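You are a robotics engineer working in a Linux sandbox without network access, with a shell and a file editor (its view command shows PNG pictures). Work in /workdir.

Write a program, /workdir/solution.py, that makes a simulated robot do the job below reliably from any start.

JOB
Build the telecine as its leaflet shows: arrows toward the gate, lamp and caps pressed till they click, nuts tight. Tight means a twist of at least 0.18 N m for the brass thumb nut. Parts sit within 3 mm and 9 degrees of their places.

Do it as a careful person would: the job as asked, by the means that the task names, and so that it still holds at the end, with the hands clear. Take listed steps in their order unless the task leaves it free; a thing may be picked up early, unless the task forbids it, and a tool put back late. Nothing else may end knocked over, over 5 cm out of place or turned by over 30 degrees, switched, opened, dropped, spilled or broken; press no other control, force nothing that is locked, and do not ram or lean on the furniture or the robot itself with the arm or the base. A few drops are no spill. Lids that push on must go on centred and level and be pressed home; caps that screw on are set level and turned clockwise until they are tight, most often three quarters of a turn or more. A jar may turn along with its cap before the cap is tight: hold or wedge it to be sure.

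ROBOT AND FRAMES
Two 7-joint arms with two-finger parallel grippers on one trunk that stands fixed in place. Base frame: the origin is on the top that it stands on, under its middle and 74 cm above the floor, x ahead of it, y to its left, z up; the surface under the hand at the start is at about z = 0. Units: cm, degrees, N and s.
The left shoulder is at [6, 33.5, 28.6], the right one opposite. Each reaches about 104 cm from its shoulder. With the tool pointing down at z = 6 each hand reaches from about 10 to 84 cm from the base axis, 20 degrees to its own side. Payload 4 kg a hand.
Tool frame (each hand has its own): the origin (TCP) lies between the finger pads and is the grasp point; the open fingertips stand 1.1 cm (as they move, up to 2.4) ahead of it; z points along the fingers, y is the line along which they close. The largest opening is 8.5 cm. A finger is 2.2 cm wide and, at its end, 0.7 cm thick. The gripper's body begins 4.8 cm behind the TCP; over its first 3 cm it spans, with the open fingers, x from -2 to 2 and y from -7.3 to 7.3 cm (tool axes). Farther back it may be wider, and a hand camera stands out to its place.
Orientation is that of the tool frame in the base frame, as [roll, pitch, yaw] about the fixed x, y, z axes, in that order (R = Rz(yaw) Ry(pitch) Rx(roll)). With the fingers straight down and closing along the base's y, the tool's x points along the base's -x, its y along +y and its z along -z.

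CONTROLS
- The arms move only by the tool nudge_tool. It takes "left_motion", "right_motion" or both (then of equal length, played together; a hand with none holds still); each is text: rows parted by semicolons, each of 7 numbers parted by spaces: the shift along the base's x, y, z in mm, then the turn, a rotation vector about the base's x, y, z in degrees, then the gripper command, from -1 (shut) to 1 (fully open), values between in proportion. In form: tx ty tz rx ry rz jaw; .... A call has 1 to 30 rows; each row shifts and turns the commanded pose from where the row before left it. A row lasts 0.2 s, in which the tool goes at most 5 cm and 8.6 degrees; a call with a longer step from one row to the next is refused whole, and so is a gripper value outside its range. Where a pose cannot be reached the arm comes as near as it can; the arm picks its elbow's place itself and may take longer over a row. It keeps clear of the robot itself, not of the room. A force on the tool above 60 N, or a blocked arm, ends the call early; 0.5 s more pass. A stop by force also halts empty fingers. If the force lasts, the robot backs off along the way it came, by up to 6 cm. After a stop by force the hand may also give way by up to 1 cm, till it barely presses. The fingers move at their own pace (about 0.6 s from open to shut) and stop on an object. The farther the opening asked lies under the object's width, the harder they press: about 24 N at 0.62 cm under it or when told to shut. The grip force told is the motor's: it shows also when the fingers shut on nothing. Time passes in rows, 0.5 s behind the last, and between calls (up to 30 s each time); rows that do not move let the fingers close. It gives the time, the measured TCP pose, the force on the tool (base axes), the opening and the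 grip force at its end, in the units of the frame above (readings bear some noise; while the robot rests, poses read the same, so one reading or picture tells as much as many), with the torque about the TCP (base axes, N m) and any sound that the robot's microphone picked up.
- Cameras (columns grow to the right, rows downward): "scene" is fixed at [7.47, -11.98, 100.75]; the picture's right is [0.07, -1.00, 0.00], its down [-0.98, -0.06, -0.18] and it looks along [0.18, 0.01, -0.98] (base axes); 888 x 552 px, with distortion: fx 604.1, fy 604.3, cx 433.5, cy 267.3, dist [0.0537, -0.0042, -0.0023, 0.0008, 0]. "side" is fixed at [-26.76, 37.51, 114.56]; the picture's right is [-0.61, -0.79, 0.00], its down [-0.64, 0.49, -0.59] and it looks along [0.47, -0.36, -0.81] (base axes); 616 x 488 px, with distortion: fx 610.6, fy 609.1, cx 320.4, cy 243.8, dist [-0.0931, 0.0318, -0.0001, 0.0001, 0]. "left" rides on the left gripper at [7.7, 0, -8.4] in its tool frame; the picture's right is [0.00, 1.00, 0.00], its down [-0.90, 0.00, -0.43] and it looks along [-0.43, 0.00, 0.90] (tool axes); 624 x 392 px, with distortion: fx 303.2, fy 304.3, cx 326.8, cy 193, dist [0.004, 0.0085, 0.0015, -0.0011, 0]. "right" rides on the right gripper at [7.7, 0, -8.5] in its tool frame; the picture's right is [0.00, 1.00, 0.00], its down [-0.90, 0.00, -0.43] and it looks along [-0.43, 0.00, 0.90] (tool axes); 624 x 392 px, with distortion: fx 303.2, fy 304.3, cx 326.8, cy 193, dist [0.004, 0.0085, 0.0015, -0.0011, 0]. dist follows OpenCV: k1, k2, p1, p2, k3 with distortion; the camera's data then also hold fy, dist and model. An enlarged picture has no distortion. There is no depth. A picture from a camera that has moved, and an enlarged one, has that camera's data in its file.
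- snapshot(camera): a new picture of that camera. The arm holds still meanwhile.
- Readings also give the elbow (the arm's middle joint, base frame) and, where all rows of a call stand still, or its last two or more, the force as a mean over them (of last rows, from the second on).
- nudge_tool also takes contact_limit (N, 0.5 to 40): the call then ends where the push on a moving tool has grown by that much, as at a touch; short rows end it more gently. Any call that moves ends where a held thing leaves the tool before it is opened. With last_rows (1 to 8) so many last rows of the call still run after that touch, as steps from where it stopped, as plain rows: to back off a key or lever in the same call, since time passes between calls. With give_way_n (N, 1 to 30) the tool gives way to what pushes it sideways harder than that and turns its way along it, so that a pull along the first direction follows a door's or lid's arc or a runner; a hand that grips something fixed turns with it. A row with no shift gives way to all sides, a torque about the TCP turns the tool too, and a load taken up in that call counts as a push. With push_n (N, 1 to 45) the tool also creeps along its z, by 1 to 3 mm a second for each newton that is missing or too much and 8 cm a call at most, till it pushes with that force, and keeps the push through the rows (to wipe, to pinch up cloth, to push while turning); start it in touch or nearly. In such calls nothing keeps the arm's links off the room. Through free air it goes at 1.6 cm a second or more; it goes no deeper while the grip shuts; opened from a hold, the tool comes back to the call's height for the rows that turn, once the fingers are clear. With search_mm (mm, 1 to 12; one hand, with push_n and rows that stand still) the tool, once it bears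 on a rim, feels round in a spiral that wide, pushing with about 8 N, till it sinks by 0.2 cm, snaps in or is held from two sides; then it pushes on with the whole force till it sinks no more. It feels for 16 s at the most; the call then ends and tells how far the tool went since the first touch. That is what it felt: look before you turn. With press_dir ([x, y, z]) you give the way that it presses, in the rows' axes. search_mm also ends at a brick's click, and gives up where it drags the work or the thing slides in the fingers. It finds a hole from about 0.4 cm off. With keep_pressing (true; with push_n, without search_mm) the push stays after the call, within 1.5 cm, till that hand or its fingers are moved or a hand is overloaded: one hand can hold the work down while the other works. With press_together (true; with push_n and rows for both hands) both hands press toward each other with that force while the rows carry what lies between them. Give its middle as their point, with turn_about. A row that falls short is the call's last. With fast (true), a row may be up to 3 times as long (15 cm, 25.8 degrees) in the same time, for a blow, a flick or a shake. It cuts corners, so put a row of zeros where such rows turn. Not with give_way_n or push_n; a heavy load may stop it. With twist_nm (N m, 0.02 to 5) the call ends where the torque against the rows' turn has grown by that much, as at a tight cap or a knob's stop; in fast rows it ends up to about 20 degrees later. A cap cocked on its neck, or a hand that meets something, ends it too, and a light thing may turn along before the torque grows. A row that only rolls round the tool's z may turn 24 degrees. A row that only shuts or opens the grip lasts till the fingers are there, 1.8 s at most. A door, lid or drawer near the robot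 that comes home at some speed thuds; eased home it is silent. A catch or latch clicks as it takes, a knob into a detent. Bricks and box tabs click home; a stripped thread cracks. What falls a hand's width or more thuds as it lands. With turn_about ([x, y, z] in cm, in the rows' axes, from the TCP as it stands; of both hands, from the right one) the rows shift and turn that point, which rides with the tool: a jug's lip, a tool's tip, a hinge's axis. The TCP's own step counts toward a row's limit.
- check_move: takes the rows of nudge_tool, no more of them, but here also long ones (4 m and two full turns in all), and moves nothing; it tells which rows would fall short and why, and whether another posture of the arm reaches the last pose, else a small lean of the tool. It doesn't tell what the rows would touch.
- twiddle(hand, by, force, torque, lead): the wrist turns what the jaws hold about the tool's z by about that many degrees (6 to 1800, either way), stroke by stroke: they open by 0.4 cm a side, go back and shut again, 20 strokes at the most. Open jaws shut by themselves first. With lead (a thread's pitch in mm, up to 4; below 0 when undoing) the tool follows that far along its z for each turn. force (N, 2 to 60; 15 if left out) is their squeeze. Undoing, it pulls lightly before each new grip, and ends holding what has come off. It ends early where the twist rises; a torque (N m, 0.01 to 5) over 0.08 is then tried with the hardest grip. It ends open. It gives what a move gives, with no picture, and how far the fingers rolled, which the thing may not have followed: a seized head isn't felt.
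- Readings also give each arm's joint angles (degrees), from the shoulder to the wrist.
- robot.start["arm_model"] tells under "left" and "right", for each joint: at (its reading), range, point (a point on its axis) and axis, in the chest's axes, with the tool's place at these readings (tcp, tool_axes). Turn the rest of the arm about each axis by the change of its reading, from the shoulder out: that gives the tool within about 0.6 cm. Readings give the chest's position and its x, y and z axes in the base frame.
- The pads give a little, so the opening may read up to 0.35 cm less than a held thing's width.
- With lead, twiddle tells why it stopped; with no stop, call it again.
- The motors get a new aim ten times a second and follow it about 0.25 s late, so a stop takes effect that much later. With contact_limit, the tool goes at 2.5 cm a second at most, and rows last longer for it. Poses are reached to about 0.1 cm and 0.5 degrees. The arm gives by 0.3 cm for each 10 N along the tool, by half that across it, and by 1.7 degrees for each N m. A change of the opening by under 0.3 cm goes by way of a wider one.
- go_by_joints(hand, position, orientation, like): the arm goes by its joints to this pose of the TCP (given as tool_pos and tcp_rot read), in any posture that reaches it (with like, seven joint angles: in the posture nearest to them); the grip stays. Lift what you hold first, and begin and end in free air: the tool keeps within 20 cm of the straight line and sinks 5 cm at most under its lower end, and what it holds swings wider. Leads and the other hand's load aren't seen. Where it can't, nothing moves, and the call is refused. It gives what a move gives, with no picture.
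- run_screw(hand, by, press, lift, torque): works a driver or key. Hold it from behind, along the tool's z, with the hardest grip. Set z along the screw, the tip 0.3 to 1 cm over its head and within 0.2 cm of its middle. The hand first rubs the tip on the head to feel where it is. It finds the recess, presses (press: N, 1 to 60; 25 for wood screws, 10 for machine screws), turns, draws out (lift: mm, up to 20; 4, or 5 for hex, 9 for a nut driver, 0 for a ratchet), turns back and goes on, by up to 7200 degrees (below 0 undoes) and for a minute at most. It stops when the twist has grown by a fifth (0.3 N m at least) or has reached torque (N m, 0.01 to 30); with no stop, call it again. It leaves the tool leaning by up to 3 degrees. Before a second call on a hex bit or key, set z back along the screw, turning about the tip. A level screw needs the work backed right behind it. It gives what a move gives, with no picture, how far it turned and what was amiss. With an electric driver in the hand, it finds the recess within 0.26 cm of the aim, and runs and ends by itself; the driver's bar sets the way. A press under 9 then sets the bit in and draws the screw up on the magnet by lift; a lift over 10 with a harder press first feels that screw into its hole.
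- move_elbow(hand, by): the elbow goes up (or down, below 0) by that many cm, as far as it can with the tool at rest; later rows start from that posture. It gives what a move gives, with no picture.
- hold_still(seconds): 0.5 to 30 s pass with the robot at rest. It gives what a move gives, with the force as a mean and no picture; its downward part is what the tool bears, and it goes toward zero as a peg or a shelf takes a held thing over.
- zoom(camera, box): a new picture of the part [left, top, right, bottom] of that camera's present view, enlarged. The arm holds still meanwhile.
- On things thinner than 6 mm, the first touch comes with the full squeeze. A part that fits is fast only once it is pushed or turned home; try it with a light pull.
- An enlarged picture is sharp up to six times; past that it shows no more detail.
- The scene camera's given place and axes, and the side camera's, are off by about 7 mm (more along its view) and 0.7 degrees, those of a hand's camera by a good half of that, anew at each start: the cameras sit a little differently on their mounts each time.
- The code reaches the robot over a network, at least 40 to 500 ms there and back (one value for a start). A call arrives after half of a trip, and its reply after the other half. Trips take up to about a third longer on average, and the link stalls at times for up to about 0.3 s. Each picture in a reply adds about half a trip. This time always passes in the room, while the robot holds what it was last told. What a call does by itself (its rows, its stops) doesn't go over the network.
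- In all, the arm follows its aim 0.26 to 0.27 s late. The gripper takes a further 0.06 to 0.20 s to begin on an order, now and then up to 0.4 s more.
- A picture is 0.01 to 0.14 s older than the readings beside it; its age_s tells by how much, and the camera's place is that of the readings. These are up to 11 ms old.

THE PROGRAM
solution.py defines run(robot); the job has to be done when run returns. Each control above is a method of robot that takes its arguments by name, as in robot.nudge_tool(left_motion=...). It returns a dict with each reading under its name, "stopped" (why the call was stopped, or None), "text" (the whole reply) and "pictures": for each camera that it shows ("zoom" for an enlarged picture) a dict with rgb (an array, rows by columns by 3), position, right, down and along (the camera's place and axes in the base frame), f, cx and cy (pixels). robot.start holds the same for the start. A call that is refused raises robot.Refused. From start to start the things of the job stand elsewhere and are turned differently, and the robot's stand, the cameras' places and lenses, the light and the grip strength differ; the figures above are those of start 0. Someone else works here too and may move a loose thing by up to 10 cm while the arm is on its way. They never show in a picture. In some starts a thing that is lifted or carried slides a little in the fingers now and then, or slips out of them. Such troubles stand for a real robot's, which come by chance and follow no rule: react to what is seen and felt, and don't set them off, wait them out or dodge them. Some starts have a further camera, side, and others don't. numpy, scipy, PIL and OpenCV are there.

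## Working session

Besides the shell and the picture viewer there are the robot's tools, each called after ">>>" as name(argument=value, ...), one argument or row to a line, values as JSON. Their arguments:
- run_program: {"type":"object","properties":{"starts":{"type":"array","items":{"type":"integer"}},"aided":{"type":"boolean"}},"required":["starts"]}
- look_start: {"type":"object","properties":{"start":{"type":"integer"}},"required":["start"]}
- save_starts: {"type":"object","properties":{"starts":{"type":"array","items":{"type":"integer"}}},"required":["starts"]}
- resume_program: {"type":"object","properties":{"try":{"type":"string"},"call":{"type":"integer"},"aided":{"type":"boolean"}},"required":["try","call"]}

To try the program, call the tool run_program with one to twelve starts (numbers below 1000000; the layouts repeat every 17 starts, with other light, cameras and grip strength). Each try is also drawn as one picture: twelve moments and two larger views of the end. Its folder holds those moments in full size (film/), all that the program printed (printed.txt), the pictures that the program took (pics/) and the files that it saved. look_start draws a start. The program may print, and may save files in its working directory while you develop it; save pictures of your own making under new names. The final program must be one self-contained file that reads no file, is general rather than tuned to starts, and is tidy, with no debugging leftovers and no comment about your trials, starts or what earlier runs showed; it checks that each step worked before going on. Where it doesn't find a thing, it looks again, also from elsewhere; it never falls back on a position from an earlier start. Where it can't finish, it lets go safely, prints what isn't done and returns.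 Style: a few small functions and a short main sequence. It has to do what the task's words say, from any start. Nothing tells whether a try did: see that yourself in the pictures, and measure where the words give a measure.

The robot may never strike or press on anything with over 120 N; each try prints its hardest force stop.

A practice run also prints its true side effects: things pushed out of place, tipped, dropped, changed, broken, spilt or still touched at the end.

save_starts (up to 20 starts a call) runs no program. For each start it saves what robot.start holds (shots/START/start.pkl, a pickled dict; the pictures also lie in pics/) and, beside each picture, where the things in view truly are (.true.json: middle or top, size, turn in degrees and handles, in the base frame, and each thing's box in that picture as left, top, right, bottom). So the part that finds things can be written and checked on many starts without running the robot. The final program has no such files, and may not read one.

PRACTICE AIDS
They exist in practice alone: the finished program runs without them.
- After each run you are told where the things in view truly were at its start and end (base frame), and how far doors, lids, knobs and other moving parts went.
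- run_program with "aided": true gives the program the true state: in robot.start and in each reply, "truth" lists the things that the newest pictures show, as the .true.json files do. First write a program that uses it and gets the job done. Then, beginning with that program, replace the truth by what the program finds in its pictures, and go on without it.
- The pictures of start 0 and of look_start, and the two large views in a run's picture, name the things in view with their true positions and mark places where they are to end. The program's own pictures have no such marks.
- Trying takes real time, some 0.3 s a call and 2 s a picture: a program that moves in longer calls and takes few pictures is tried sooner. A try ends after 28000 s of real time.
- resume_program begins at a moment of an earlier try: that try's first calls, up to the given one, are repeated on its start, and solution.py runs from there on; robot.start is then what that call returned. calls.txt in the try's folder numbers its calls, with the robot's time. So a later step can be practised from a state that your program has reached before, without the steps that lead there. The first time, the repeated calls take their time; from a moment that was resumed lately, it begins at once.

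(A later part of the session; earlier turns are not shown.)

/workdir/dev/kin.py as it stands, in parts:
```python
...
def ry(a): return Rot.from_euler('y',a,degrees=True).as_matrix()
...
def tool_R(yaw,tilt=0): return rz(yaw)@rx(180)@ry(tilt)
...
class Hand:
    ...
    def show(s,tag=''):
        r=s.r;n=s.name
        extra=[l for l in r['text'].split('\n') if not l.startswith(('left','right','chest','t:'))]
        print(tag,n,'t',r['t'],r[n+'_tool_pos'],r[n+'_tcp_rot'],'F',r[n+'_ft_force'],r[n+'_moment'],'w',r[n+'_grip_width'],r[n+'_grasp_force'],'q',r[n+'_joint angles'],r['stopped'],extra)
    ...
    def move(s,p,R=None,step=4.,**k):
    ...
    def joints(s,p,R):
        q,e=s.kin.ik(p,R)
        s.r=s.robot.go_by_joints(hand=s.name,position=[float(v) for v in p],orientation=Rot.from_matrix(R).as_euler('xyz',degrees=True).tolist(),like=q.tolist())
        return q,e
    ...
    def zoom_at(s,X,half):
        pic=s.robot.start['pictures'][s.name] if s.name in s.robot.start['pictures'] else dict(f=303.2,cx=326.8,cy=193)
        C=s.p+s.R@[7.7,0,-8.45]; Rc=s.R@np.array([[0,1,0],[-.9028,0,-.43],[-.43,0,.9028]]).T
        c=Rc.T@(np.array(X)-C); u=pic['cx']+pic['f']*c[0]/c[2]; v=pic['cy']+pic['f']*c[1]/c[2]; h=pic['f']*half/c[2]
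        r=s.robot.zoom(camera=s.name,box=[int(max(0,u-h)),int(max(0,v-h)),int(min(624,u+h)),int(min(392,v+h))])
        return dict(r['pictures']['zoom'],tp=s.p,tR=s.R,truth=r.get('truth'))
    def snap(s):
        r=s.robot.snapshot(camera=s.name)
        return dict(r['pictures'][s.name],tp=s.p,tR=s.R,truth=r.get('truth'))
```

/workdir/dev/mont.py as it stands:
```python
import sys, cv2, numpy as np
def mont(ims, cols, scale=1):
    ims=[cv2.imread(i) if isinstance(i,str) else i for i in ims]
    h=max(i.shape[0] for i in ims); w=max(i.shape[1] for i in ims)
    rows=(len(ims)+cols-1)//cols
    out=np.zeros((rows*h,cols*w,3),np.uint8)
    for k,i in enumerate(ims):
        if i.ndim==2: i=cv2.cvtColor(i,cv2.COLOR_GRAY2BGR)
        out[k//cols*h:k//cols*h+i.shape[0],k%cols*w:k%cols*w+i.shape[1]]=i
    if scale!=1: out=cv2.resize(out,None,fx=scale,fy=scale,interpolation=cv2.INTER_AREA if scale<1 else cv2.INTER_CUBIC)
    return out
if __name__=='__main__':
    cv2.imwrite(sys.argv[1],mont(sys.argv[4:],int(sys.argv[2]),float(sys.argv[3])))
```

>>> run_program(
  starts=[6],
)

```text
start 6: the program ran to its end; ended at 47 s after 29 calls; force stops 0; side effects: none; picture: runs/003_start6/film.png
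truly, at the start (base frame, cm): telecine base middle [20.2, 1.9, 4.1], turned -92.0 degrees; white guide roller middle [34.0, -3.2, 1.2], turned -174.0 degrees; orange cleaning roller middle [8.4, -23.0, 1.2], turned 56.0 degrees; steel sprocket middle [29.5, 26.5, 1.2], turned -81.0 degrees; white guide roller middle [33.8, 8.6, 1.2], turned -108.0 degrees; orange cleaning roller middle [15.7, -35.0, 1.2], turned 32.0 degrees; steel sprocket middle [25.9, -16.3, 1.2], turned 124.0 degrees; red film gate middle [22.4, 20.2, 2.0], turned -117.0 degrees; green lens block middle [16.0, -18.4, 1.6], turned 18.0 degrees; black roller cap middle [24.2, -22.3, 0.8], turned -4.0 degrees; brass thumb nut middle [5.5, 12.3, 0.7], turned 158.0 degrees; black roller cap middle [27.5, -28.4, 0.8], turned 122.0 degrees; brass thumb nut middle [34.6, 14.3, 0.7], turned 168.0 degrees; blue lamp block middle [38.2, -15.3, 1.6], turned 157.0 degrees; telecine leaflet middle [55.7, 8.3, 13.3], turned -90.0 degrees; black trackball ring middle [32.0, 39.5, 0.9], turned 90.0 degrees
truly, at the end (base frame, cm): telecine base middle [20.2, 1.9, 4.1], turned -92.0 degrees; white guide roller middle [34.0, -3.2, 1.2], turned -174.0 degrees; orange cleaning roller middle [8.4, -23.0, 1.2], turned 56.0 degrees; steel sprocket middle [29.5, 26.5, 1.2], turned -81.0 degrees; white guide roller middle [33.8, 8.6, 1.2], turned -108.0 degrees; orange cleaning roller middle [15.7, -35.0, 1.2], turned 32.0 degrees; steel sprocket middle [25.9, -16.3, 1.2], turned 124.0 degrees; red film gate middle [22.4, 20.2, 2.0], turned -117.0 degrees; green lens block middle [16.0, -18.4, 1.6], turned 18.0 degrees; black roller cap middle [24.2, -22.3, 0.8], turned -4.0 degrees; brass thumb nut middle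 [5.5, 12.3, 0.7], turned 158.0 degrees; black roller cap middle [27.5, -28.4, 0.8], turned 122.0 degrees; brass thumb nut middle [34.6, 14.3, 0.7], turned 168.0 degrees; blue lamp block middle [38.2, -15.3, 1.6], turned 157.0 degrees; telecine leaflet middle [55.7, 8.3, 13.3], turned -90.0 degrees; black trackball ring middle [32.0, 39.5, 0.9], turned 90.0 degrees
truly, parts that move: tripod pan bar turns from -30 (shut) to 30 (open) degrees: 0 at the start, 0 to 0 on the way, 0 at the end
5, 10, 15.1] left t 35.1 [34.99, 9.95, 15.12] [-179.8, -0.3, 30.0] F [0.5, 0.0, -0.9] [0.03, 0.0, 0.02] w 8.54 0.2 q [25.4, 21.5, -17.2, 113.6, 9.2, 46.2, -77.9] None []
real 0.8333325386047363 fk [35.01382591  9.95544872 15.14951903]
[35, 10.05, 15.1] left t 36.0 [35.03, 10.09, 15.02] [-179.9, 0.3, 30.0] F [-0.1, -0.6, 0.0] [0.0, -0.02, -0.04] w 8.54 0.1 q [24.4, 21.7, -17.5, 113.6, 8.4, 46.1, -76.6] None []
real 0.7806618213653564 fk [35.05242563 10.06784936 15.04294251]
[35.03, 10.05, 15.1] left t 37.0 [35.01, 10.08, 15.1] [179.8, -0.1, 30.0] F [-0.3, -0.2, 1.0] [0.02, -0.02, 0.05] w 8.54 0.1 q [24.7, 21.3, -17.4, 114.0, 8.7, 45.7, -77.0] None []
real 0.7898998260498047 fk [35.00343669 10.08098722 15.13105748]
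zero left t 38.0 [35.01, 10.09, 15.09] [179.8, -0.1, 30.0] F [-0.7, -0.4, 0.7] [0.0, 0.01, 0.0] w 8.54 0.1 q [24.7, 21.3, -17.4, 114.0, 8.7, 45.7, -77.0] None []
zero left t 38.9 [35.01, 10.08, 15.09] [179.8, -0.1, 30.0] F [0.1, 0.3, -0.7] [0.01, -0.02, 0.0] w 8.54 0.1 q [24.7, 21.3, -17.4, 114.0, 8.7, 45.7, -77.0] None []
{'stopped': None, 'text': 'left hand would fall short: row 1 (row 1: joint 4 at its end (1 is at the shoulder); short by 10.0 cm and 0.0 degrees; no clear posture reaches the last pose from here; it does with the tool turned by [26.0, 15.0, 0.0] degrees about the base axes)', 'left hand would fall short': 'row 1 (row 1: joint 4 at its end (1 is at the shoulder); short by 10.0 cm and 0.0 degrees; no clear posture reaches the last pose from here; it does with the tool turned by [26.0, 15.0, 0.0] degrees about the base axes)', 'pictures': {}}
{'stopped': None, 'text': 'every row is in reach', 'every row is in reach': '', 'pictures': {}}
8.5 left t 40.3 [35.0, 10.09, 15.09] [179.8, -0.1, 30.0] F [-0.2, 0.3, -0.5] [0.0, 0.01, -0.01] w 8.54 0.0 q [24.7, 21.3, -17.4, 114.0, 8.7, 45.7, -77.0] None []
5 left t 42.0 [35.01, 10.09, 15.09] [179.8, -0.1, 30.0] F [-0.5, 0.0, 0.5] [-0.02, 0.04, -0.03] w 5.04 0.1 q [24.7, 21.3, -17.4, 114.0, 8.7, 45.7, -77.0] None []
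3 left t 43.7 [35.01, 10.09, 15.09] [179.8, -0.1, 30.0] F [0.0, 0.9, -0.3] [0.0, -0.02, 0.0] w 3.05 0.0 q [24.7, 21.3, -17.4, 114.0, 8.7, 45.7, -77.0] None []
1.5 left t 45.4 [35.01, 10.08, 15.09] [179.8, -0.1, 30.0] F [0.0, -0.3, -1.4] [0.01, 0.0, 0.01] w 1.54 0.1 q [24.7, 21.3, -17.4, 114.0, 8.7, 45.7, -77.0] None []
0 left t 47.0 [35.01, 10.09, 15.09] [179.8, -0.1, 30.0] F [-0.4, -0.3, -0.7] [-0.01, 0.03, -0.01] w 0.02 30.1 q [24.7, 21.3, -17.4, 114.0, 8.7, 45.7, -77.0] None []
```

```bash
cd /workdir; D=$(ls -d runs/* | tail -1); cat $D/printed.txt; python3 dev/mont.py view/a.png 2 1 $D/pics/*zoom*.png $D/pics/00[3-4]_s*.png;  python3 dev/mont.py view/b.png 3 1 $(ls $D/pics/*left.png | tail -5)
```

```text
/workdir/runs/003_start6 ['.link', 'solution.py', 'printed.txt', 'pics'] True
(array([-6.90890129e+00, -2.20915650e+00, -3.39259269e-02,  1.20092245e+02,
        2.11295027e-03,  6.21180423e+01,  6.87686503e+00]), 0)
gbj left t 7.6 [31.97, 36.0, 24.97] [-179.8, 0.1, 0.0] F [-0.2, 0.3, 0.8] [0.0, 0.03, 0.01] w 8.54 0.0 q [-13.6, -2.0, -6.6, 119.9, 0.0, 62.2, 6.9] None []
real 5.9123334884643555 fk [31.95297777 36.05912404 24.9857818 ]
(array([-6.90610540e+00, -2.22052183e+00, -3.41165159e-02,  1.20091904e+02,
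       -6.39362395e-03,  6.21394441e+01,  6.86961272e+00]), 0)
gbj right t 15.2 [32.0, -35.93, 25.0] [179.8, 0.2, 0.0] F [0.3, 0.8, -1.5] [0.03, 0.0, 0.0] w 8.52 0.1 q [-15.5, -1.9, -8.7, 119.7, -0.1, 62.4, 6.8] None []
real 7.919385671615601 fk [ 31.98101202 -35.92615732  25.02609472]
dict_keys(['stopped', 'text', 'taken', 'pictures']) taken
[35, 10, 15] left t 19.8 [34.95, 10.03, 15.08] [179.8, -0.2, 0.1] F [0.2, 0.2, 0.0] [0.01, -0.01, 0.03] w 8.54 0.0 q [21.8, 21.8, -21.4, 114.0, 10.9, 45.9, -49.5] None []
real 3.166703701019287 fk [34.9229867  10.07446105 15.09624663]
[35, -15, 15] left t 22.2 [35.22, -15.07, 14.97] [180.0, 0.4, -60.0] F [0.1, 0.1, -0.2] [0.03, 0.02, -0.02] w 8.54 0.0 q [41.8, 46.7, -33.3, 73.0, 25.6, 68.0, -16.4] None []
real 2.316920280456543 fk [ 35.29895985 -15.05387093  15.03872593]
[20, -25, 15] left t 24.5 [19.9, -24.92, 14.81] [-180.0, -0.1, -120.0] F [0.2, -0.7, -0.7] [0.03, 0.01, -0.01] w 8.54 0.0 q [56.8, 54.0, -45.4, 64.8, 36.6, 74.7, 21.3] None []
real 2.709146738052368 fk [ 19.93491824 -24.85499023  14.830373  ]
[20, 10, 15] left t 27.9 [20.07, 9.9, 15.22] [179.9, -0.2, -119.8] F [-0.4, -0.3, -0.2] [-0.02, -0.02, 0.01] w 8.54 0.1 q [6.4, 20.1, -63.8, 129.1, 25.7, 44.6, 32.1] None []
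real 2.4930076599121094 fk [20.09132149  9.90045765 15.24661635]
[35, 10, 15] left t 33.2 [35.02, 10.17, 14.88] [-179.9, 0.4, 29.6] F [0.4, 0.1, 0.0] [0.0, 0.01, 0.01] w 8.54 0.0 q [24.2, 21.8, -17.6, 113.8, 8.6, 45.8, -76.2] None []
real 4.851083040237427 fk [35.09030892 10.17389168 14.90849765]
[35, 10, 15] left t 34.1 [35.0, 9.97, 15.05] [179.8, -0.1, 30.1] F [-0.4, 0.3, -0.5] [-0.04, -0.03, -0.01] w 8.54 0.1 q [24.9, 21.4, -17.4, 113.9, 8.8, 45.6, -77.3] None []
real 1.7276506423950195 fk [35.03906468  9.91898546 15.10770539]
[35, 10, 15.1] left t 35.1 [34.99, 9.95, 15.12] [-179.8, -0.3, 30.0] F [0.5, 0.0, -0.9] [0.03, 0.0, 0.02] w 8.54 0.2 q [25.4, 21.5, -17.2, 113.6, 9.2, 46.2, -77.9] None []
real 0.8333325386047363 fk [35.01382591  9.95544872 15.14951903]
[35, 10.05, 15.1] left t 36.0 [35.03, 10.09, 15.02] [-179.9, 0.3, 30.0] F [-0.1, -0.6, 0.0] [0.0, -0.02, -0.04] w 8.54 0.1 q [24.4, 21.7, -17.5, 113.6, 8.4, 46.1, -76.6] None []
real 0.7806618213653564 fk [35.05242563 10.06784936 15.04294251]
[35.03, 10.05, 15.1] left t 37.0 [35.01, 10.08, 15.1] [179.8, -0.1, 30.0] F [-0.3, -0.2, 1.0] [0.02, -0.02, 0.05] w 8.54 0.1 q [24.7, 21.3, -17.4, 114.0, 8.7, 45.7, -77.0] None []
real 0.7898998260498047 fk [35.00343669 10.08098722 15.13105748]
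zero left t 38.0 [35.01, 10.09, 15.09] [179.8, -0.1, 30.0] F [-0.7, -0.4, 0.7] [0.0, 0.01, 0.0] w 8.54 0.1 q [24.7, 21.3, -17.4, 114.0, 8.7, 45.7, -77.0] None []
zero left t 38.9 [35.01, 10.08, 15.09] [179.8, -0.1, 30.0] F [0.1, 0.3, -0.7] [0.01, -0.02, 0.0] w 8.54 0.1 q [24.7, 21.3, -17.4, 114.0, 8.7, 45.7, -77.0] None []
{'stopped': None, 'text': 'left hand would fall short: row 1 (row 1: joint 4 at its end (1 is at the shoulder); short by 10.0 cm and 0.0 degrees; no clear posture reaches the last pose from here; it does with the tool turned by [26.0, 15.0, 0.0] degrees about the base axes)', 'left hand would fall short': 'row 1 (row 1: joint 4 at its end (1 is at the shoulder); short by 10.0 cm and 0.0 degrees; no clear posture reaches the last pose from here; it does with the tool turned by [26.0, 15.0, 0.0] degrees about the base axes)', 'pictures': {}}
{'stopped': None, 'text': 'every row is in reach', 'every row is in reach': '', 'pictures': {}}
8.5 left t 40.3 [35.0, 10.09, 15.09] [179.8, -0.1, 30.0] F [-0.2, 0.3, -0.5] [0.0, 0.01, -0.01] w 8.54 0.0 q [24.7, 21.3, -17.4, 114.0, 8.7, 45.7, -77.0] None []
5 left t 42.0 [35.01, 10.09, 15.09] [179.8, -0.1, 30.0] F [-0.5, 0.0, 0.5] [-0.02, 0.04, -0.03] w 5.04 0.1 q [24.7, 21.3, -17.4, 114.0, 8.7, 45.7, -77.0] None []
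3 left t 43.7 [35.01, 10.09, 15.09] [179.8, -0.1, 30.0] F [0.0, 0.9, -0.3] [0.0, -0.02, 0.0] w 3.05 0.0 q [24.7, 21.3, -17.4, 114.0, 8.7, 45.7, -77.0] None []
1.5 left t 45.4 [35.01, 10.08, 15.09] [179.8, -0.1, 30.0] F [0.0, -0.3, -1.4] [0.01, 0.0, 0.01] w 1.54 0.1 q [24.7, 21.3, -17.4, 114.0, 8.7, 45.7, -77.0] None []
0 left t 47.0 [35.01, 10.09, 15.09] [179.8, -0.1, 30.0] F [-0.4, -0.3, -0.7] [-0.01, 0.03, -0.01] w 0.02 30.1 q [24.7, 21.3, -17.4, 114.0, 8.7, 45.7, -77.0] None [][ WARN:0@0.045] global loadsave.cpp:275 findDecoder imread_('runs/003_start6/pics/00[3-4]_s*.png'): can't open/read file: check file path/integrity
Traceback (most recent call last):
  File "/workdir/dev/mont.py", line 13, in <module>
    cv2.imwrite(sys.argv[1],mont(sys.argv[4:],int(sys.argv[2]),float(sys.argv[3])))
                            ~~~~^^^^^^^^^^^^^^^^^^^^^^^^^^^^^^^^^^^^^^^^^^^^^^^^^^
  File "/workdir/dev/mont.py", line 4, in mont
    h=max(i.shape[0] for i in ims); w=max(i.shape[1] for i in ims)
  File "/workdir/dev/mont.py", line 4, in <genexpr>
    h=max(i.shape[0] for i in ims); w=max(i.shape[1] for i in ims)
          ^^^^^^^
AttributeError: 'NoneType' object has no attribute 'shape'
```

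View /workdir/view/a.png

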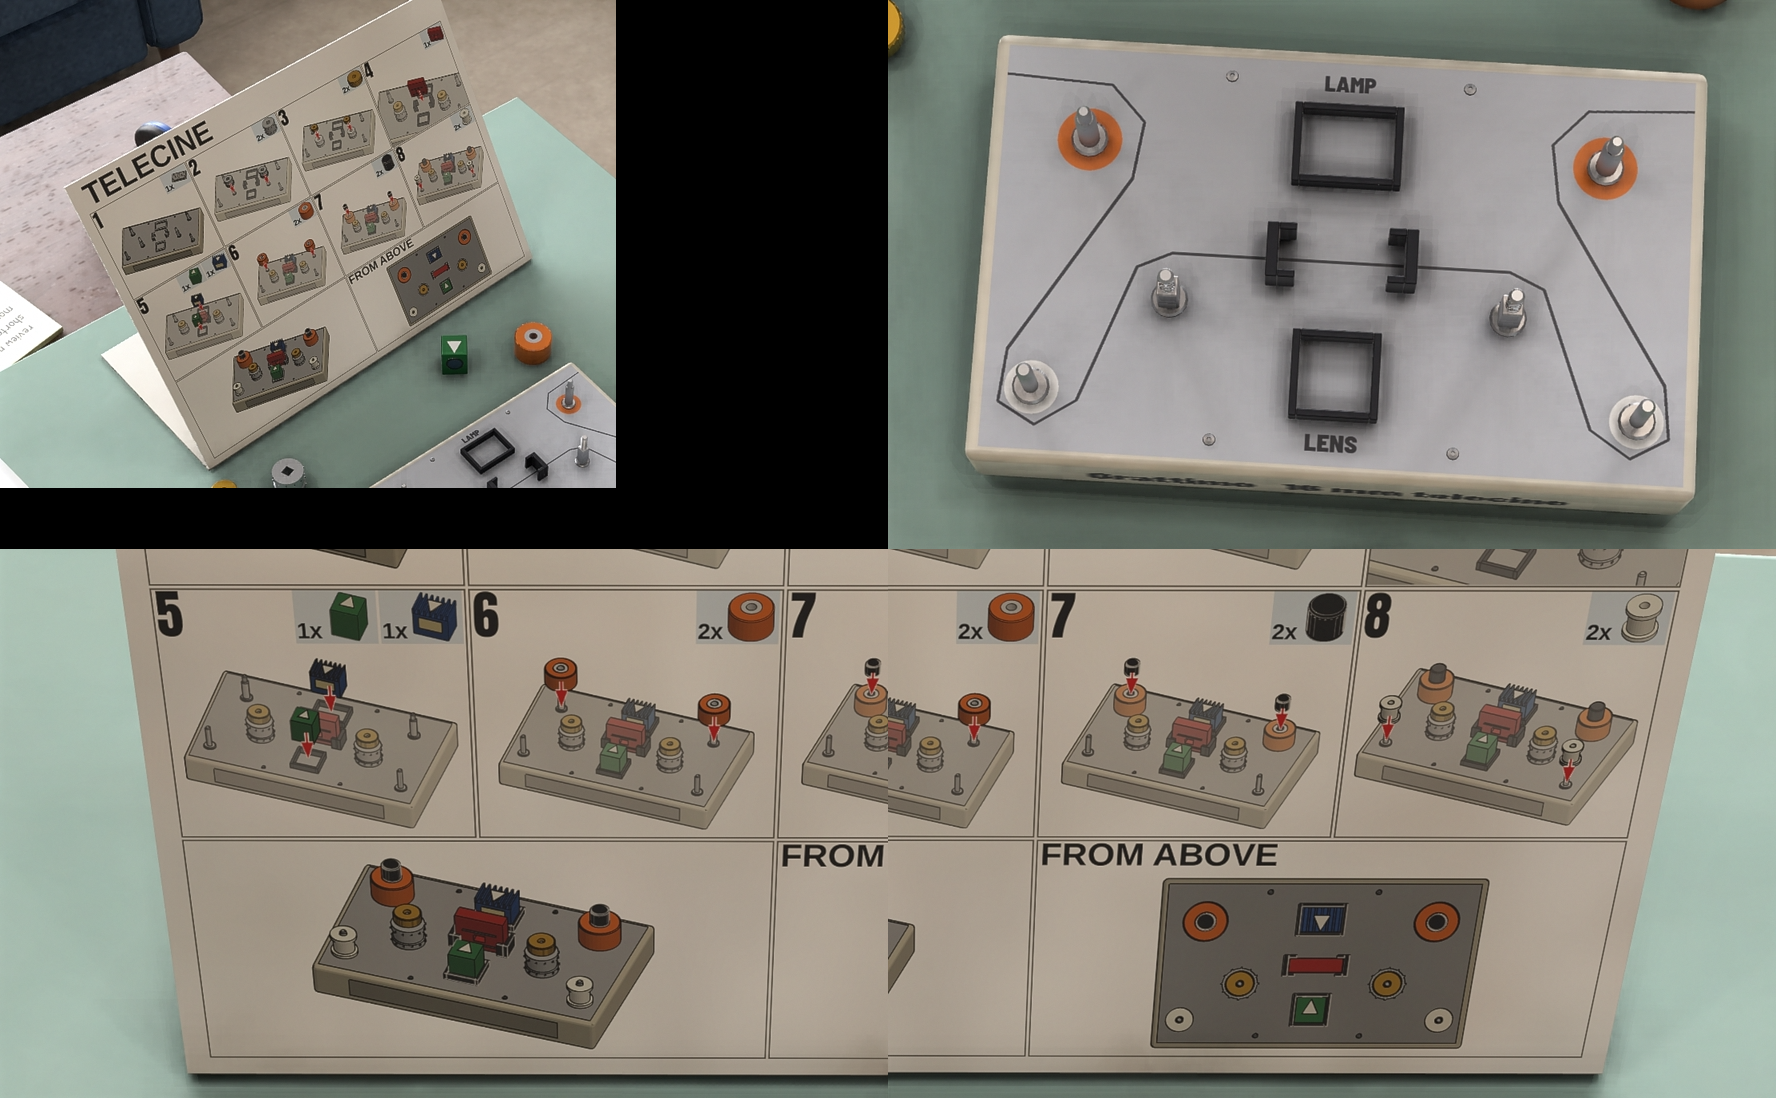

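View /workdir/view/b.png

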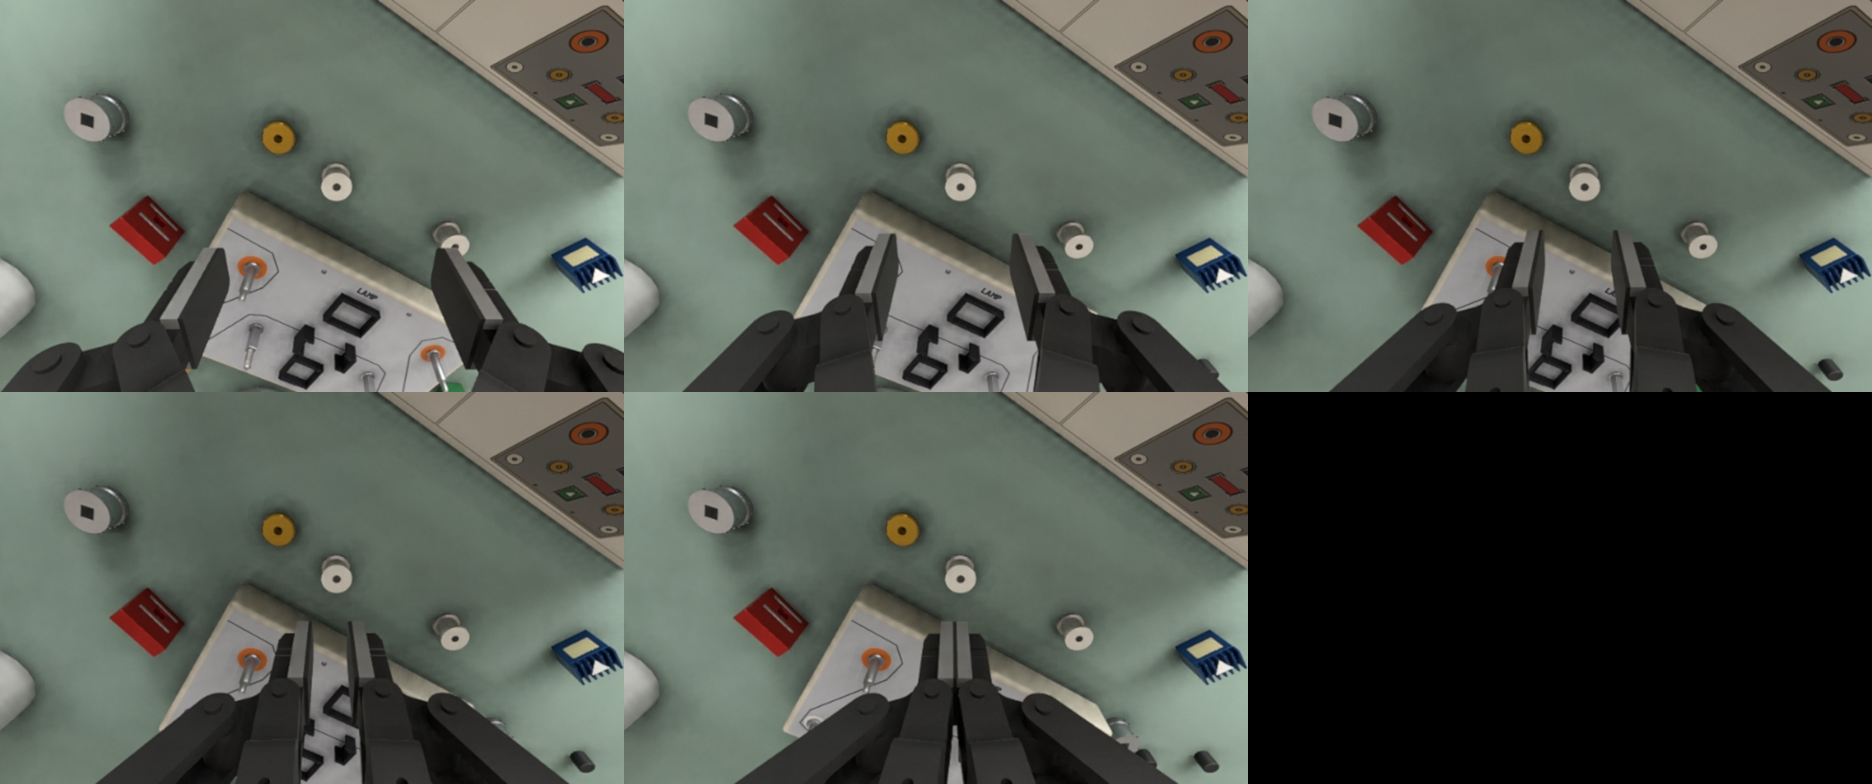

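```bash
cd /workdir; D=runs/003_start6; python3 dev/mont.py view/a.png 2 1 $D/pics/*zoom*.png
cat dev/kin.py - > solution.py <<'E'
def view(h,X,yaw,tilt,dist,off=0):
    R=tool_R(yaw,tilt)
    d=R@ry(off)@np.array([-.43,0,.9028])
    p=np.array(X)-dist*d-R@[7.7,0,-8.45]
    if np.linalg.norm(p-h.p)>12 and min(p[2],h.p[2])<12:
        h.move(np.r_[h.p[:2],max(13,h.p[2])]); h.move(np.r_[p[:2],max(13,p[2])],R)
    h.move(p,R); h.show(str(X))
def run(robot):
    L,Rr=Hand(robot,'left'),Hand(robot,'right')
    for h,sg in((L,1),(Rr,-1)):
        h.joints([32,sg*36,25],tool_R(0))
    D={'base':[],'post':[],'part':[]}
    h=Rr
    for yaw,tilt,dist in ((0,0,26),(60,0,26),(120,0,26),(180,0,26),(90,15,24),(0,25,24),(-60,0,26),(0,-10,30),(0,25,32)):
        view(h,[31.5,-13,4],yaw,tilt,dist,8); D['base'].append(h.snap())
    view(h,[31.5,-13,4],0,25,26,12)
    for x in (27.5,35.5):
        for y in (-4,-13,-22):
            D['base'].append(h.zoom_at([x,y,3.5],5.6))
    for X in ([30.2,-19.5,6],[36.5,-22.8,6],[26.5,-24.5,5.5],[31.8,-13,4.5],[36,-13,4],[27.3,-13,4]):
        for yaw,tilt in ((0,-25),(90,-25)):
            if X[0]==26.5 and yaw==90: yaw=-60
            view(h,X,yaw,tilt,19,10); D['post'].append(h.zoom_at(X,3))
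    for X,yaw in (([38.2,-40.8,1.6],-27),([45.6,-26.5,1.2],-90),([49,-19.1,1.6],-127),([20.3,-14.8,.8],90),([17.2,-1.4,1.2],90),([24.9,8.4,1.2],100),([31,8.7,2],68),([40.7,5.9,.7],90)):
        for tilt in (-25,15):
            view(h,X,yaw,tilt,21 if tilt<0 else 18,10); D['part'].append(h.zoom_at(X,3))
    pickle.dump(D,open('D.pkl','wb'))
E
```

```text
(no output)
```

View /workdir/view/a.png

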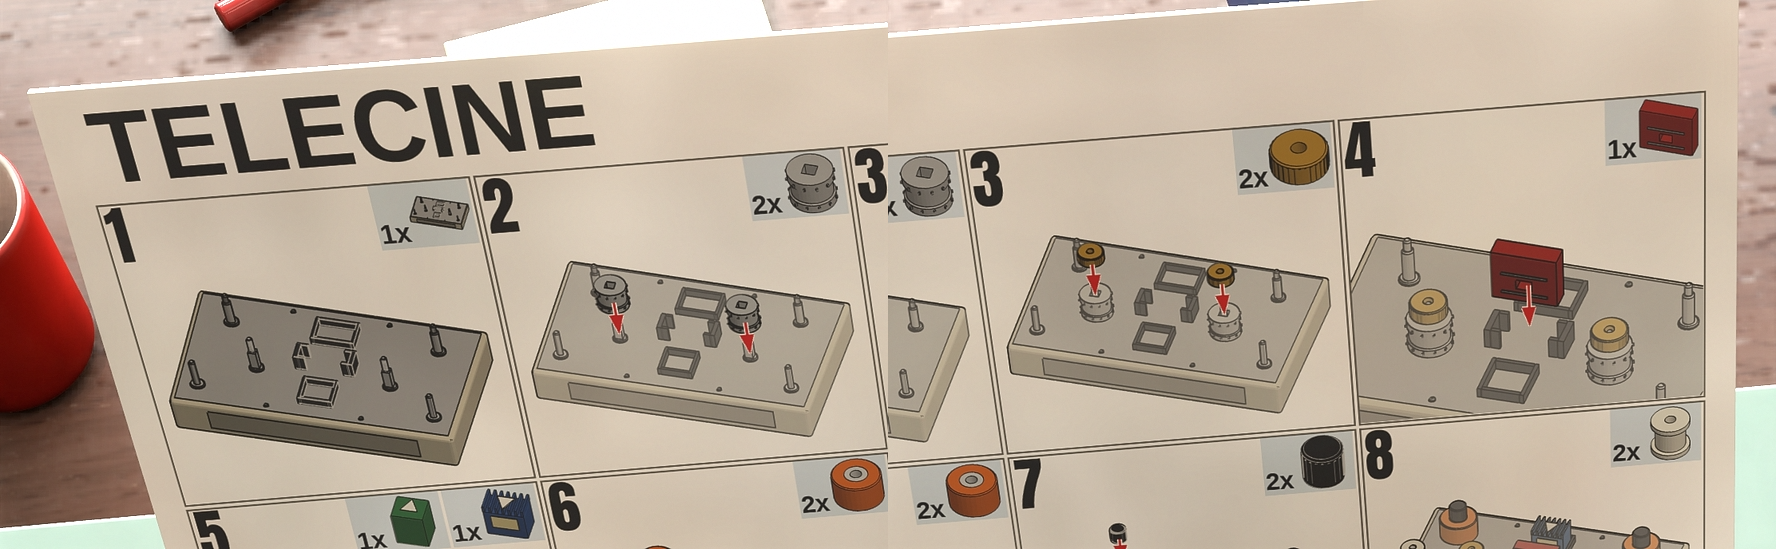

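>>> run_program(
  starts=[0],
  aided=true,
)

```text
start 0: the program crashed; ended at 109 s after 75 calls; force stops 0; side effects: none; picture: runs/004_start0/film.png
truly, at the start (base frame, cm): telecine base middle [31.5, -13.0, 4.1], turned -90.0 degrees; white guide roller middle [30.8, 21.0, 1.2], turned -135.0 degrees; orange cleaning roller middle [45.6, -26.5, 1.2], turned -94.0 degrees; steel sprocket middle [46.9, 2.3, 1.2], turned -160.0 degrees; white guide roller middle [17.2, -1.4, 1.2], turned 52.0 degrees; orange cleaning roller middle [17.0, -33.9, 1.2], turned 113.0 degrees; steel sprocket middle [24.9, 8.4, 1.2], turned -80.0 degrees; red film gate middle [31.0, 8.7, 2.0], turned 158.0 degrees; green lens block middle [49.0, -19.1, 1.6], turned 53.0 degrees; black roller cap middle [20.3, -14.8, 0.8], turned 121.0 degrees; brass thumb nut middle [40.7, 5.9, 0.7], turned -91.0 degrees; black roller cap middle [18.0, -26.8, 0.8], turned 2.0 degrees; brass thumb nut middle [49.4, 8.0, 0.7], turned -132.0 degrees; blue lamp block middle [38.2, -40.8, 1.6], turned 63.0 degrees; black trackball ring middle [42.0, 29.5, 0.9], turned 90.0 degrees; white trackball ring middle [33.0, 29.5, 0.9], turned 90.0 degrees
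truly, at the end (base frame, cm): telecine base middle [31.5, -13.0, 4.1], turned -90.0 degrees; white guide roller middle [30.8, 21.0, 1.2], turned -135.0 degrees; orange cleaning roller middle [45.6, -26.5, 1.2], turned -94.0 degrees; steel sprocket middle [46.9, 2.3, 1.2], turned -160.0 degrees; white guide roller middle [17.2, -1.4, 1.2], turned 52.0 degrees; orange cleaning roller middle [17.0, -33.9, 1.2], turned 113.0 degrees; steel sprocket middle [24.9, 8.4, 1.2], turned -80.0 degrees; red film gate middle [31.0, 8.7, 2.0], turned 158.0 degrees; green lens block middle [49.0, -19.1, 1.6], turned 53.0 degrees; black roller cap middle [20.3, -14.8, 0.8], turned 121.0 degrees; brass thumb nut middle [40.7, 5.9, 0.7], turned -91.0 degrees; black roller cap middle [18.0, -26.8, 0.8], turned 2.0 degrees; brass thumb nut middle [49.4, 8.0, 0.7], turned -132.0 degrees; blue lamp block middle [38.2, -40.8, 1.6], turned 63.0 degrees; white trackball ring middle [33.0, 29.5, 0.9], turned 90.0 degrees; grey trackball ring middle [24.0, 29.5, 0.9], turned 90.0 degrees
t t 85.5 [41.08, -42.22, 12.97] [180.0, 25.0, -26.9] F [-0.4, -0.2, 0.3] [0.0, 0.01, 0.0] w 8.54 0.1 q [-163.8, -55.7, -111.4, 92.8, -39.8, 91.3, 34.5] None []
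[38.2, -40.8, 1.6] right t 88.1 [33.65, -38.54, 9.67] [-180.0, -14.8, -27.0] F [-0.4, 0.0, -0.5] [-0.02, 0.0, 0.01] w 8.54 0.0 q [-130.9, -47.4, -86.0, 145.2, -76.3, 52.3, 71.4] None []
[45.6, -26.5, 1.2] right t 92.9 [45.62, -29.61, 12.72] [-179.6, 24.8, -89.7] F [0.6, 0.1, -0.3] [-0.05, -0.03, 0.0] w 8.54 0.0 q [-150.1, -58.0, -97.6, 109.8, -68.5, 97.2, -15.8] None []
[45.6, -26.5, 1.2] right t 94.8 [45.69, -21.33, 9.16] [-179.8, -15.0, -90.4] F [-0.4, -0.1, -0.2] [0.03, -0.03, -0.01] w 8.54 0.1 q [-112.2, -76.9, -82.5, 103.7, -63.6, 84.8, -53.3] None []
[49, -19.1, 1.6] right t 97.2 [47.13, -21.58, 13.21] [-179.9, 25.2, -127.0] F [-0.2, -0.2, 0.2] [0.03, 0.03, -0.01] w 8.54 0.1 q [-128.8, -60.7, -86.2, 123.0, -84.1, 91.4, -55.1] None []
[49, -19.1, 1.6] right t 99.3 [51.98, -15.05, 9.3] [179.8, -15.5, -126.8] F [-0.1, -0.5, -1.0] [-0.04, -0.02, 0.02] w 8.54 0.0 q [-123.1, -78.1, -86.9, 76.4, -64.1, 100.1, -104.4] None []
[20.3, -14.8, 0.8] right t 104.5 [32.29, -13.29, 13.09] [-166.6, 11.0, 146.6] F [0.0, 0.0, 0.3] [0.0, 0.01, -0.01] w 8.54 0.1 q [-96.4, -96.1, -50.7, 112.9, -63.6, 117.1, -175.2] None []
[20.3, -14.8, 0.8] right t 107.4 [31.56, -13.97, 12.98] [-168.2, 9.7, 143.2] F [0.2, 1.1, 0.2] [0.04, -0.01, -0.03] w 8.54 0.2 q [-97.1, -95.2, -50.8, 115.4, -62.8, 117.3, -175.2] None []
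[17.2, -1.4, 1.2] right t 108.6 [31.48, -13.96, 12.98] [-168.2, 9.7, 143.3] F [-0.3, -0.4, 0.2] [-0.01, 0.0, -0.04] w 8.54 0.0 q [-97.0, -95.2, -50.8, 115.4, -62.7, 117.3, -175.2] None []
Traceback (most recent call last):
  File "solution.py", line 107, in run
    view(h,X,yaw,tilt,21 if tilt<0 else 18,10); D['part'].append(h.zoom_at(X,3))
                                                                 ~~~~~~~~~^^^^^
  File "solution.py", line 77, in zoom_at
    r=s.robot.zoom(camera=s.name,box=[int(max(0,u-h)),int(max(0,v-h)),int(min(624,u+h)),int(min(392,v+h))])
Refused: -325 is not a number from 0 to 392
```

```bash
cd /workdir; D=runs/004_start0; cut -c1-90,130-230 $D/printed.txt | head -26; ls $D/pics | tr '\n' ' '; python3 - <<'E'
import sys,glob,cv2; sys.path.insert(0,'dev')
from mont import mont
z=sorted(glob.glob('runs/004_start0/pics/*zoom.png'))
cv2.imwrite('view/a.png',mont([cv2.imread(f)[::-1,::-1][:,118:506] for f in z[6:24]],5))
z=sorted(glob.glob('runs/004_start0/pics/*right.png'))[1:]
cv2.imwrite('view/b.png',mont(z,3))
E
```

```text
[31.5, -13, 4] right t 18.3 [31.64, -12.99, 20.23] [-179.9, -0.2, -0.1] F [0.1, 0.9, 0.2] , 12.6, -33.6, 116.1, 8.8, 53.5, -47.6] None []
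[31.5, -13, 4] right t 21.6 [31.51, -12.91, 20.42] [180.0, 0.0, 60.0] F [0.1, -0.6, -0.2] , 15.1, -46.8, 115.4, 13.3, 54.9, 7.2] None []
[31.5, -13, 4] right t 24.1 [31.42, -12.89, 20.46] [-179.9, -0.3, 119.9] F [0.1, -0.2, -0.1.4, 20.1, -62.6, 115.2, 21.0, 57.1, 58.5] None []
[31.5, -13, 4] right t 26.7 [31.43, -12.95, 20.31] [180.0, 0.4, -179.9] F [0.4, 0.2, -0.7].2, 29.8, -79.1, 115.5, 33.8, 62.6, 103.8] None []
[31.5, -13, 4] right t 30.0 [31.58, -17.27, 17.76] [-179.9, -15.3, 89.6] F [-0.2, 1.1, 0.4, 18.1, -67.8, 128.1, 4.8, 38.2, 60.1] None []
[31.5, -13, 4] right t 33.4 [24.99, -12.86, 16.95] [-179.9, -24.9, -0.1] F [-0.9, 0.1, 0.0.5, -46.0, -71.7, 139.3, -48.5, 42.9, 2.0] None []
[31.5, -13, 4] right t 36.1 [31.5, -13.29, 20.34] [179.8, 0.1, -59.7] F [0.2, 0.1, 0.5] [--42.2, -82.8, 115.4, -43.3, 76.2, -41.9] None []
[31.5, -13, 4] right t 38.6 [36.32, -12.86, 23.64] [-179.6, 10.0, 0.3] F [0.0, -0.1, 1.1]  -33.4, -107.8, 98.0, -32.3, 83.5, 6.9] None []
[31.5, -13, 4] right t 41.0 [23.83, -13.0, 24.82] [-179.8, -25.2, -0.5] F [0.1, -1.4, -0.1.5, -43.3, -56.6, 130.1, -30.3, 54.9, -12.6] None []
[31.5, -13, 4] right t 42.4 [22.97, -13.14, 18.63] [179.7, -25.1, 0.1] F [-0.2, -0.3, 0.9] -43.3, -68.1, 138.2, -38.0, 43.4, -10.8] None []
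[30.2, -19.5, 6] right t 46.2 [31.91, -19.46, 15.98] [-179.7, 25.3, 0.0] F [-0.3, 0.4, 0.021.8, -43.5, -112.2, 106.5, -34.6, 85.9, 24.3] None []
[30.2, -19.5, 6] right t 49.5 [30.36, -17.53, 16.05] [179.7, 24.8, 90.1] F [-0.1, -0.4, 0..4, -32.5, -123.9, 113.9, -6.0, 60.1, 62.7] None []
[36.5, -22.8, 6] right t 52.9 [38.27, -22.89, 16.02] [179.8, 25.1, -0.1] F [-0.5, -0.1, 0.32.1, -48.1, -114.0, 96.4, -34.6, 89.9, 28.0] None []
[36.5, -22.8, 6] right t 56.2 [36.46, -20.97, 16.01] [-179.7, 25.1, 90.2] F [-0.4, -0.9, 0105.8, -35.2, -124.0, 109.9, -6.3, 58.7, 72.6] None []
[26.5, -24.5, 5.5] right t 59.5 [28.31, -24.46, 15.64] [-179.9, 25.1, -0.2] F [0.1, 0.0, 0-122.7, -40.2, -108.6, 115.7, -30.9, 79.9, 31.2] None []
[26.5, -24.5, 5.5] right t 62.1 [27.41, -26.11, 15.54] [-179.8, 24.8, -59.9] F [0.3, 0.5, -134.5, -40.1, -93.6, 129.6, -44.5, 83.2, 9.0] None []
[31.8, -13, 4.5] right t 64.8 [33.4, -12.88, 14.5] [179.8, 25.3, -0.2] F [0.0, -0.3, 0.5] , -49.2, -113.3, 99.7, -41.2, 90.1, 17.5] None []
[31.8, -13, 4.5] right t 68.1 [32.01, -11.27, 14.53] [-179.9, 24.8, 90.4] F [0.2, 0.2, 0.2.6, -40.8, -125.0, 103.8, -13.2, 65.7, 63.6] None []
[36, -13, 4] right t 71.5 [37.7, -12.95, 14.04] [-179.9, 24.9, -0.3] F [-1.7, 0.1, 0.5] [-, -52.1, -115.1, 92.5, -42.4, 92.5, 17.4] None []
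[36, -13, 4] right t 74.8 [36.06, -11.21, 14.11] [179.9, 24.9, 90.4] F [-0.4, 0.0, 0.8] [043.6, -126.0, 99.0, -13.7, 66.3, 66.9] None []
[27.3, -13, 4] right t 78.2 [29.17, -13.08, 14.02] [179.9, 25.1, -0.4] F [-0.1, -0.5, -0.1.1, -46.5, -111.7, 107.7, -41.0, 86.0, 17.9] None []
[27.3, -13, 4] right t 81.5 [27.2, -11.18, 14.0] [179.8, 25.2, 90.1] F [-0.1, -0.4, -0.3] -39.4, -123.7, 109.0, -13.8, 64.5, 59.1] None []
[38.2, -40.8, 1.6] right t 85.5 [41.08, -42.22, 12.97] [180.0, 25.0, -26.9] F [-0.4, -0.2,63.8, -55.7, -111.4, 92.8, -39.8, 91.3, 34.5] None []
[38.2, -40.8, 1.6] right t 88.1 [33.65, -38.54, 9.67] [-180.0, -14.8, -27.0] F [-0.4, 0.0,[-130.9, -47.4, -86.0, 145.2, -76.3, 52.3, 71.4] None []
[45.6, -26.5, 1.2] right t 92.9 [45.62, -29.61, 12.72] [-179.6, 24.8, -89.7] F [0.6, 0.1, [-150.1, -58.0, -97.6, 109.8, -68.5, 97.2, -15.8] None []
[45.6, -26.5, 1.2] right t 94.8 [45.69, -21.33, 9.16] [-179.8, -15.0, -90.4] F [-0.4, -0.1 q [-112.2, -76.9, -82.5, 103.7, -63.6, 84.8, -53.3] None []
000_left.json 000_left.png 000_right.json 000_right.png 000_scene.json 000_scene.png 000_side.json 000_side.png 006_right.json 006_right.png 009_right.json 009_right.png 011_right.json 011_right.png 014_right.json 014_right.png 016_right.json 016_right.png 019_right.json 019_right.png 021_right.json 021_right.png 024_right.json 024_right.png 026_right.json 026_right.png 028_zoom.json 028_zoom.png 029_zoom.json 029_zoom.png 030_zoom.json 030_zoom.png 031_zoom.json 031_zoom.png 032_zoom.json 032_zoom.png 033_zoom.json 033_zoom.png 036_zoom.json 036_zoom.png 039_zoom.json 039_zoom.png 041_zoom.json 041_zoom.png 044_zoom.json 044_zoom.png 046_zoom.json 046_zoom.png 049_zoom.json 049_zoom.png 051_zoom.json 051_zoom.png 054_zoom.json 054_zoom.png 056_zoom.json 056_zoom.png 059_zoom.json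 059_zoom.png 061_zoom.json 061_zoom.png 064_zoom.json 064_zoom.png 066_zoom.json 066_zoom.png 069_zoom.json 069_zoom.png 073_zoom.json 073_zoom.png 076_zoom.json 076_zoom.png 078_zoom.json 078_zoom.png 080_zoom.json 080_zoom.png 085_zoom.json 085_zoom.png 090_zoom.json 090_zoom.png 
```

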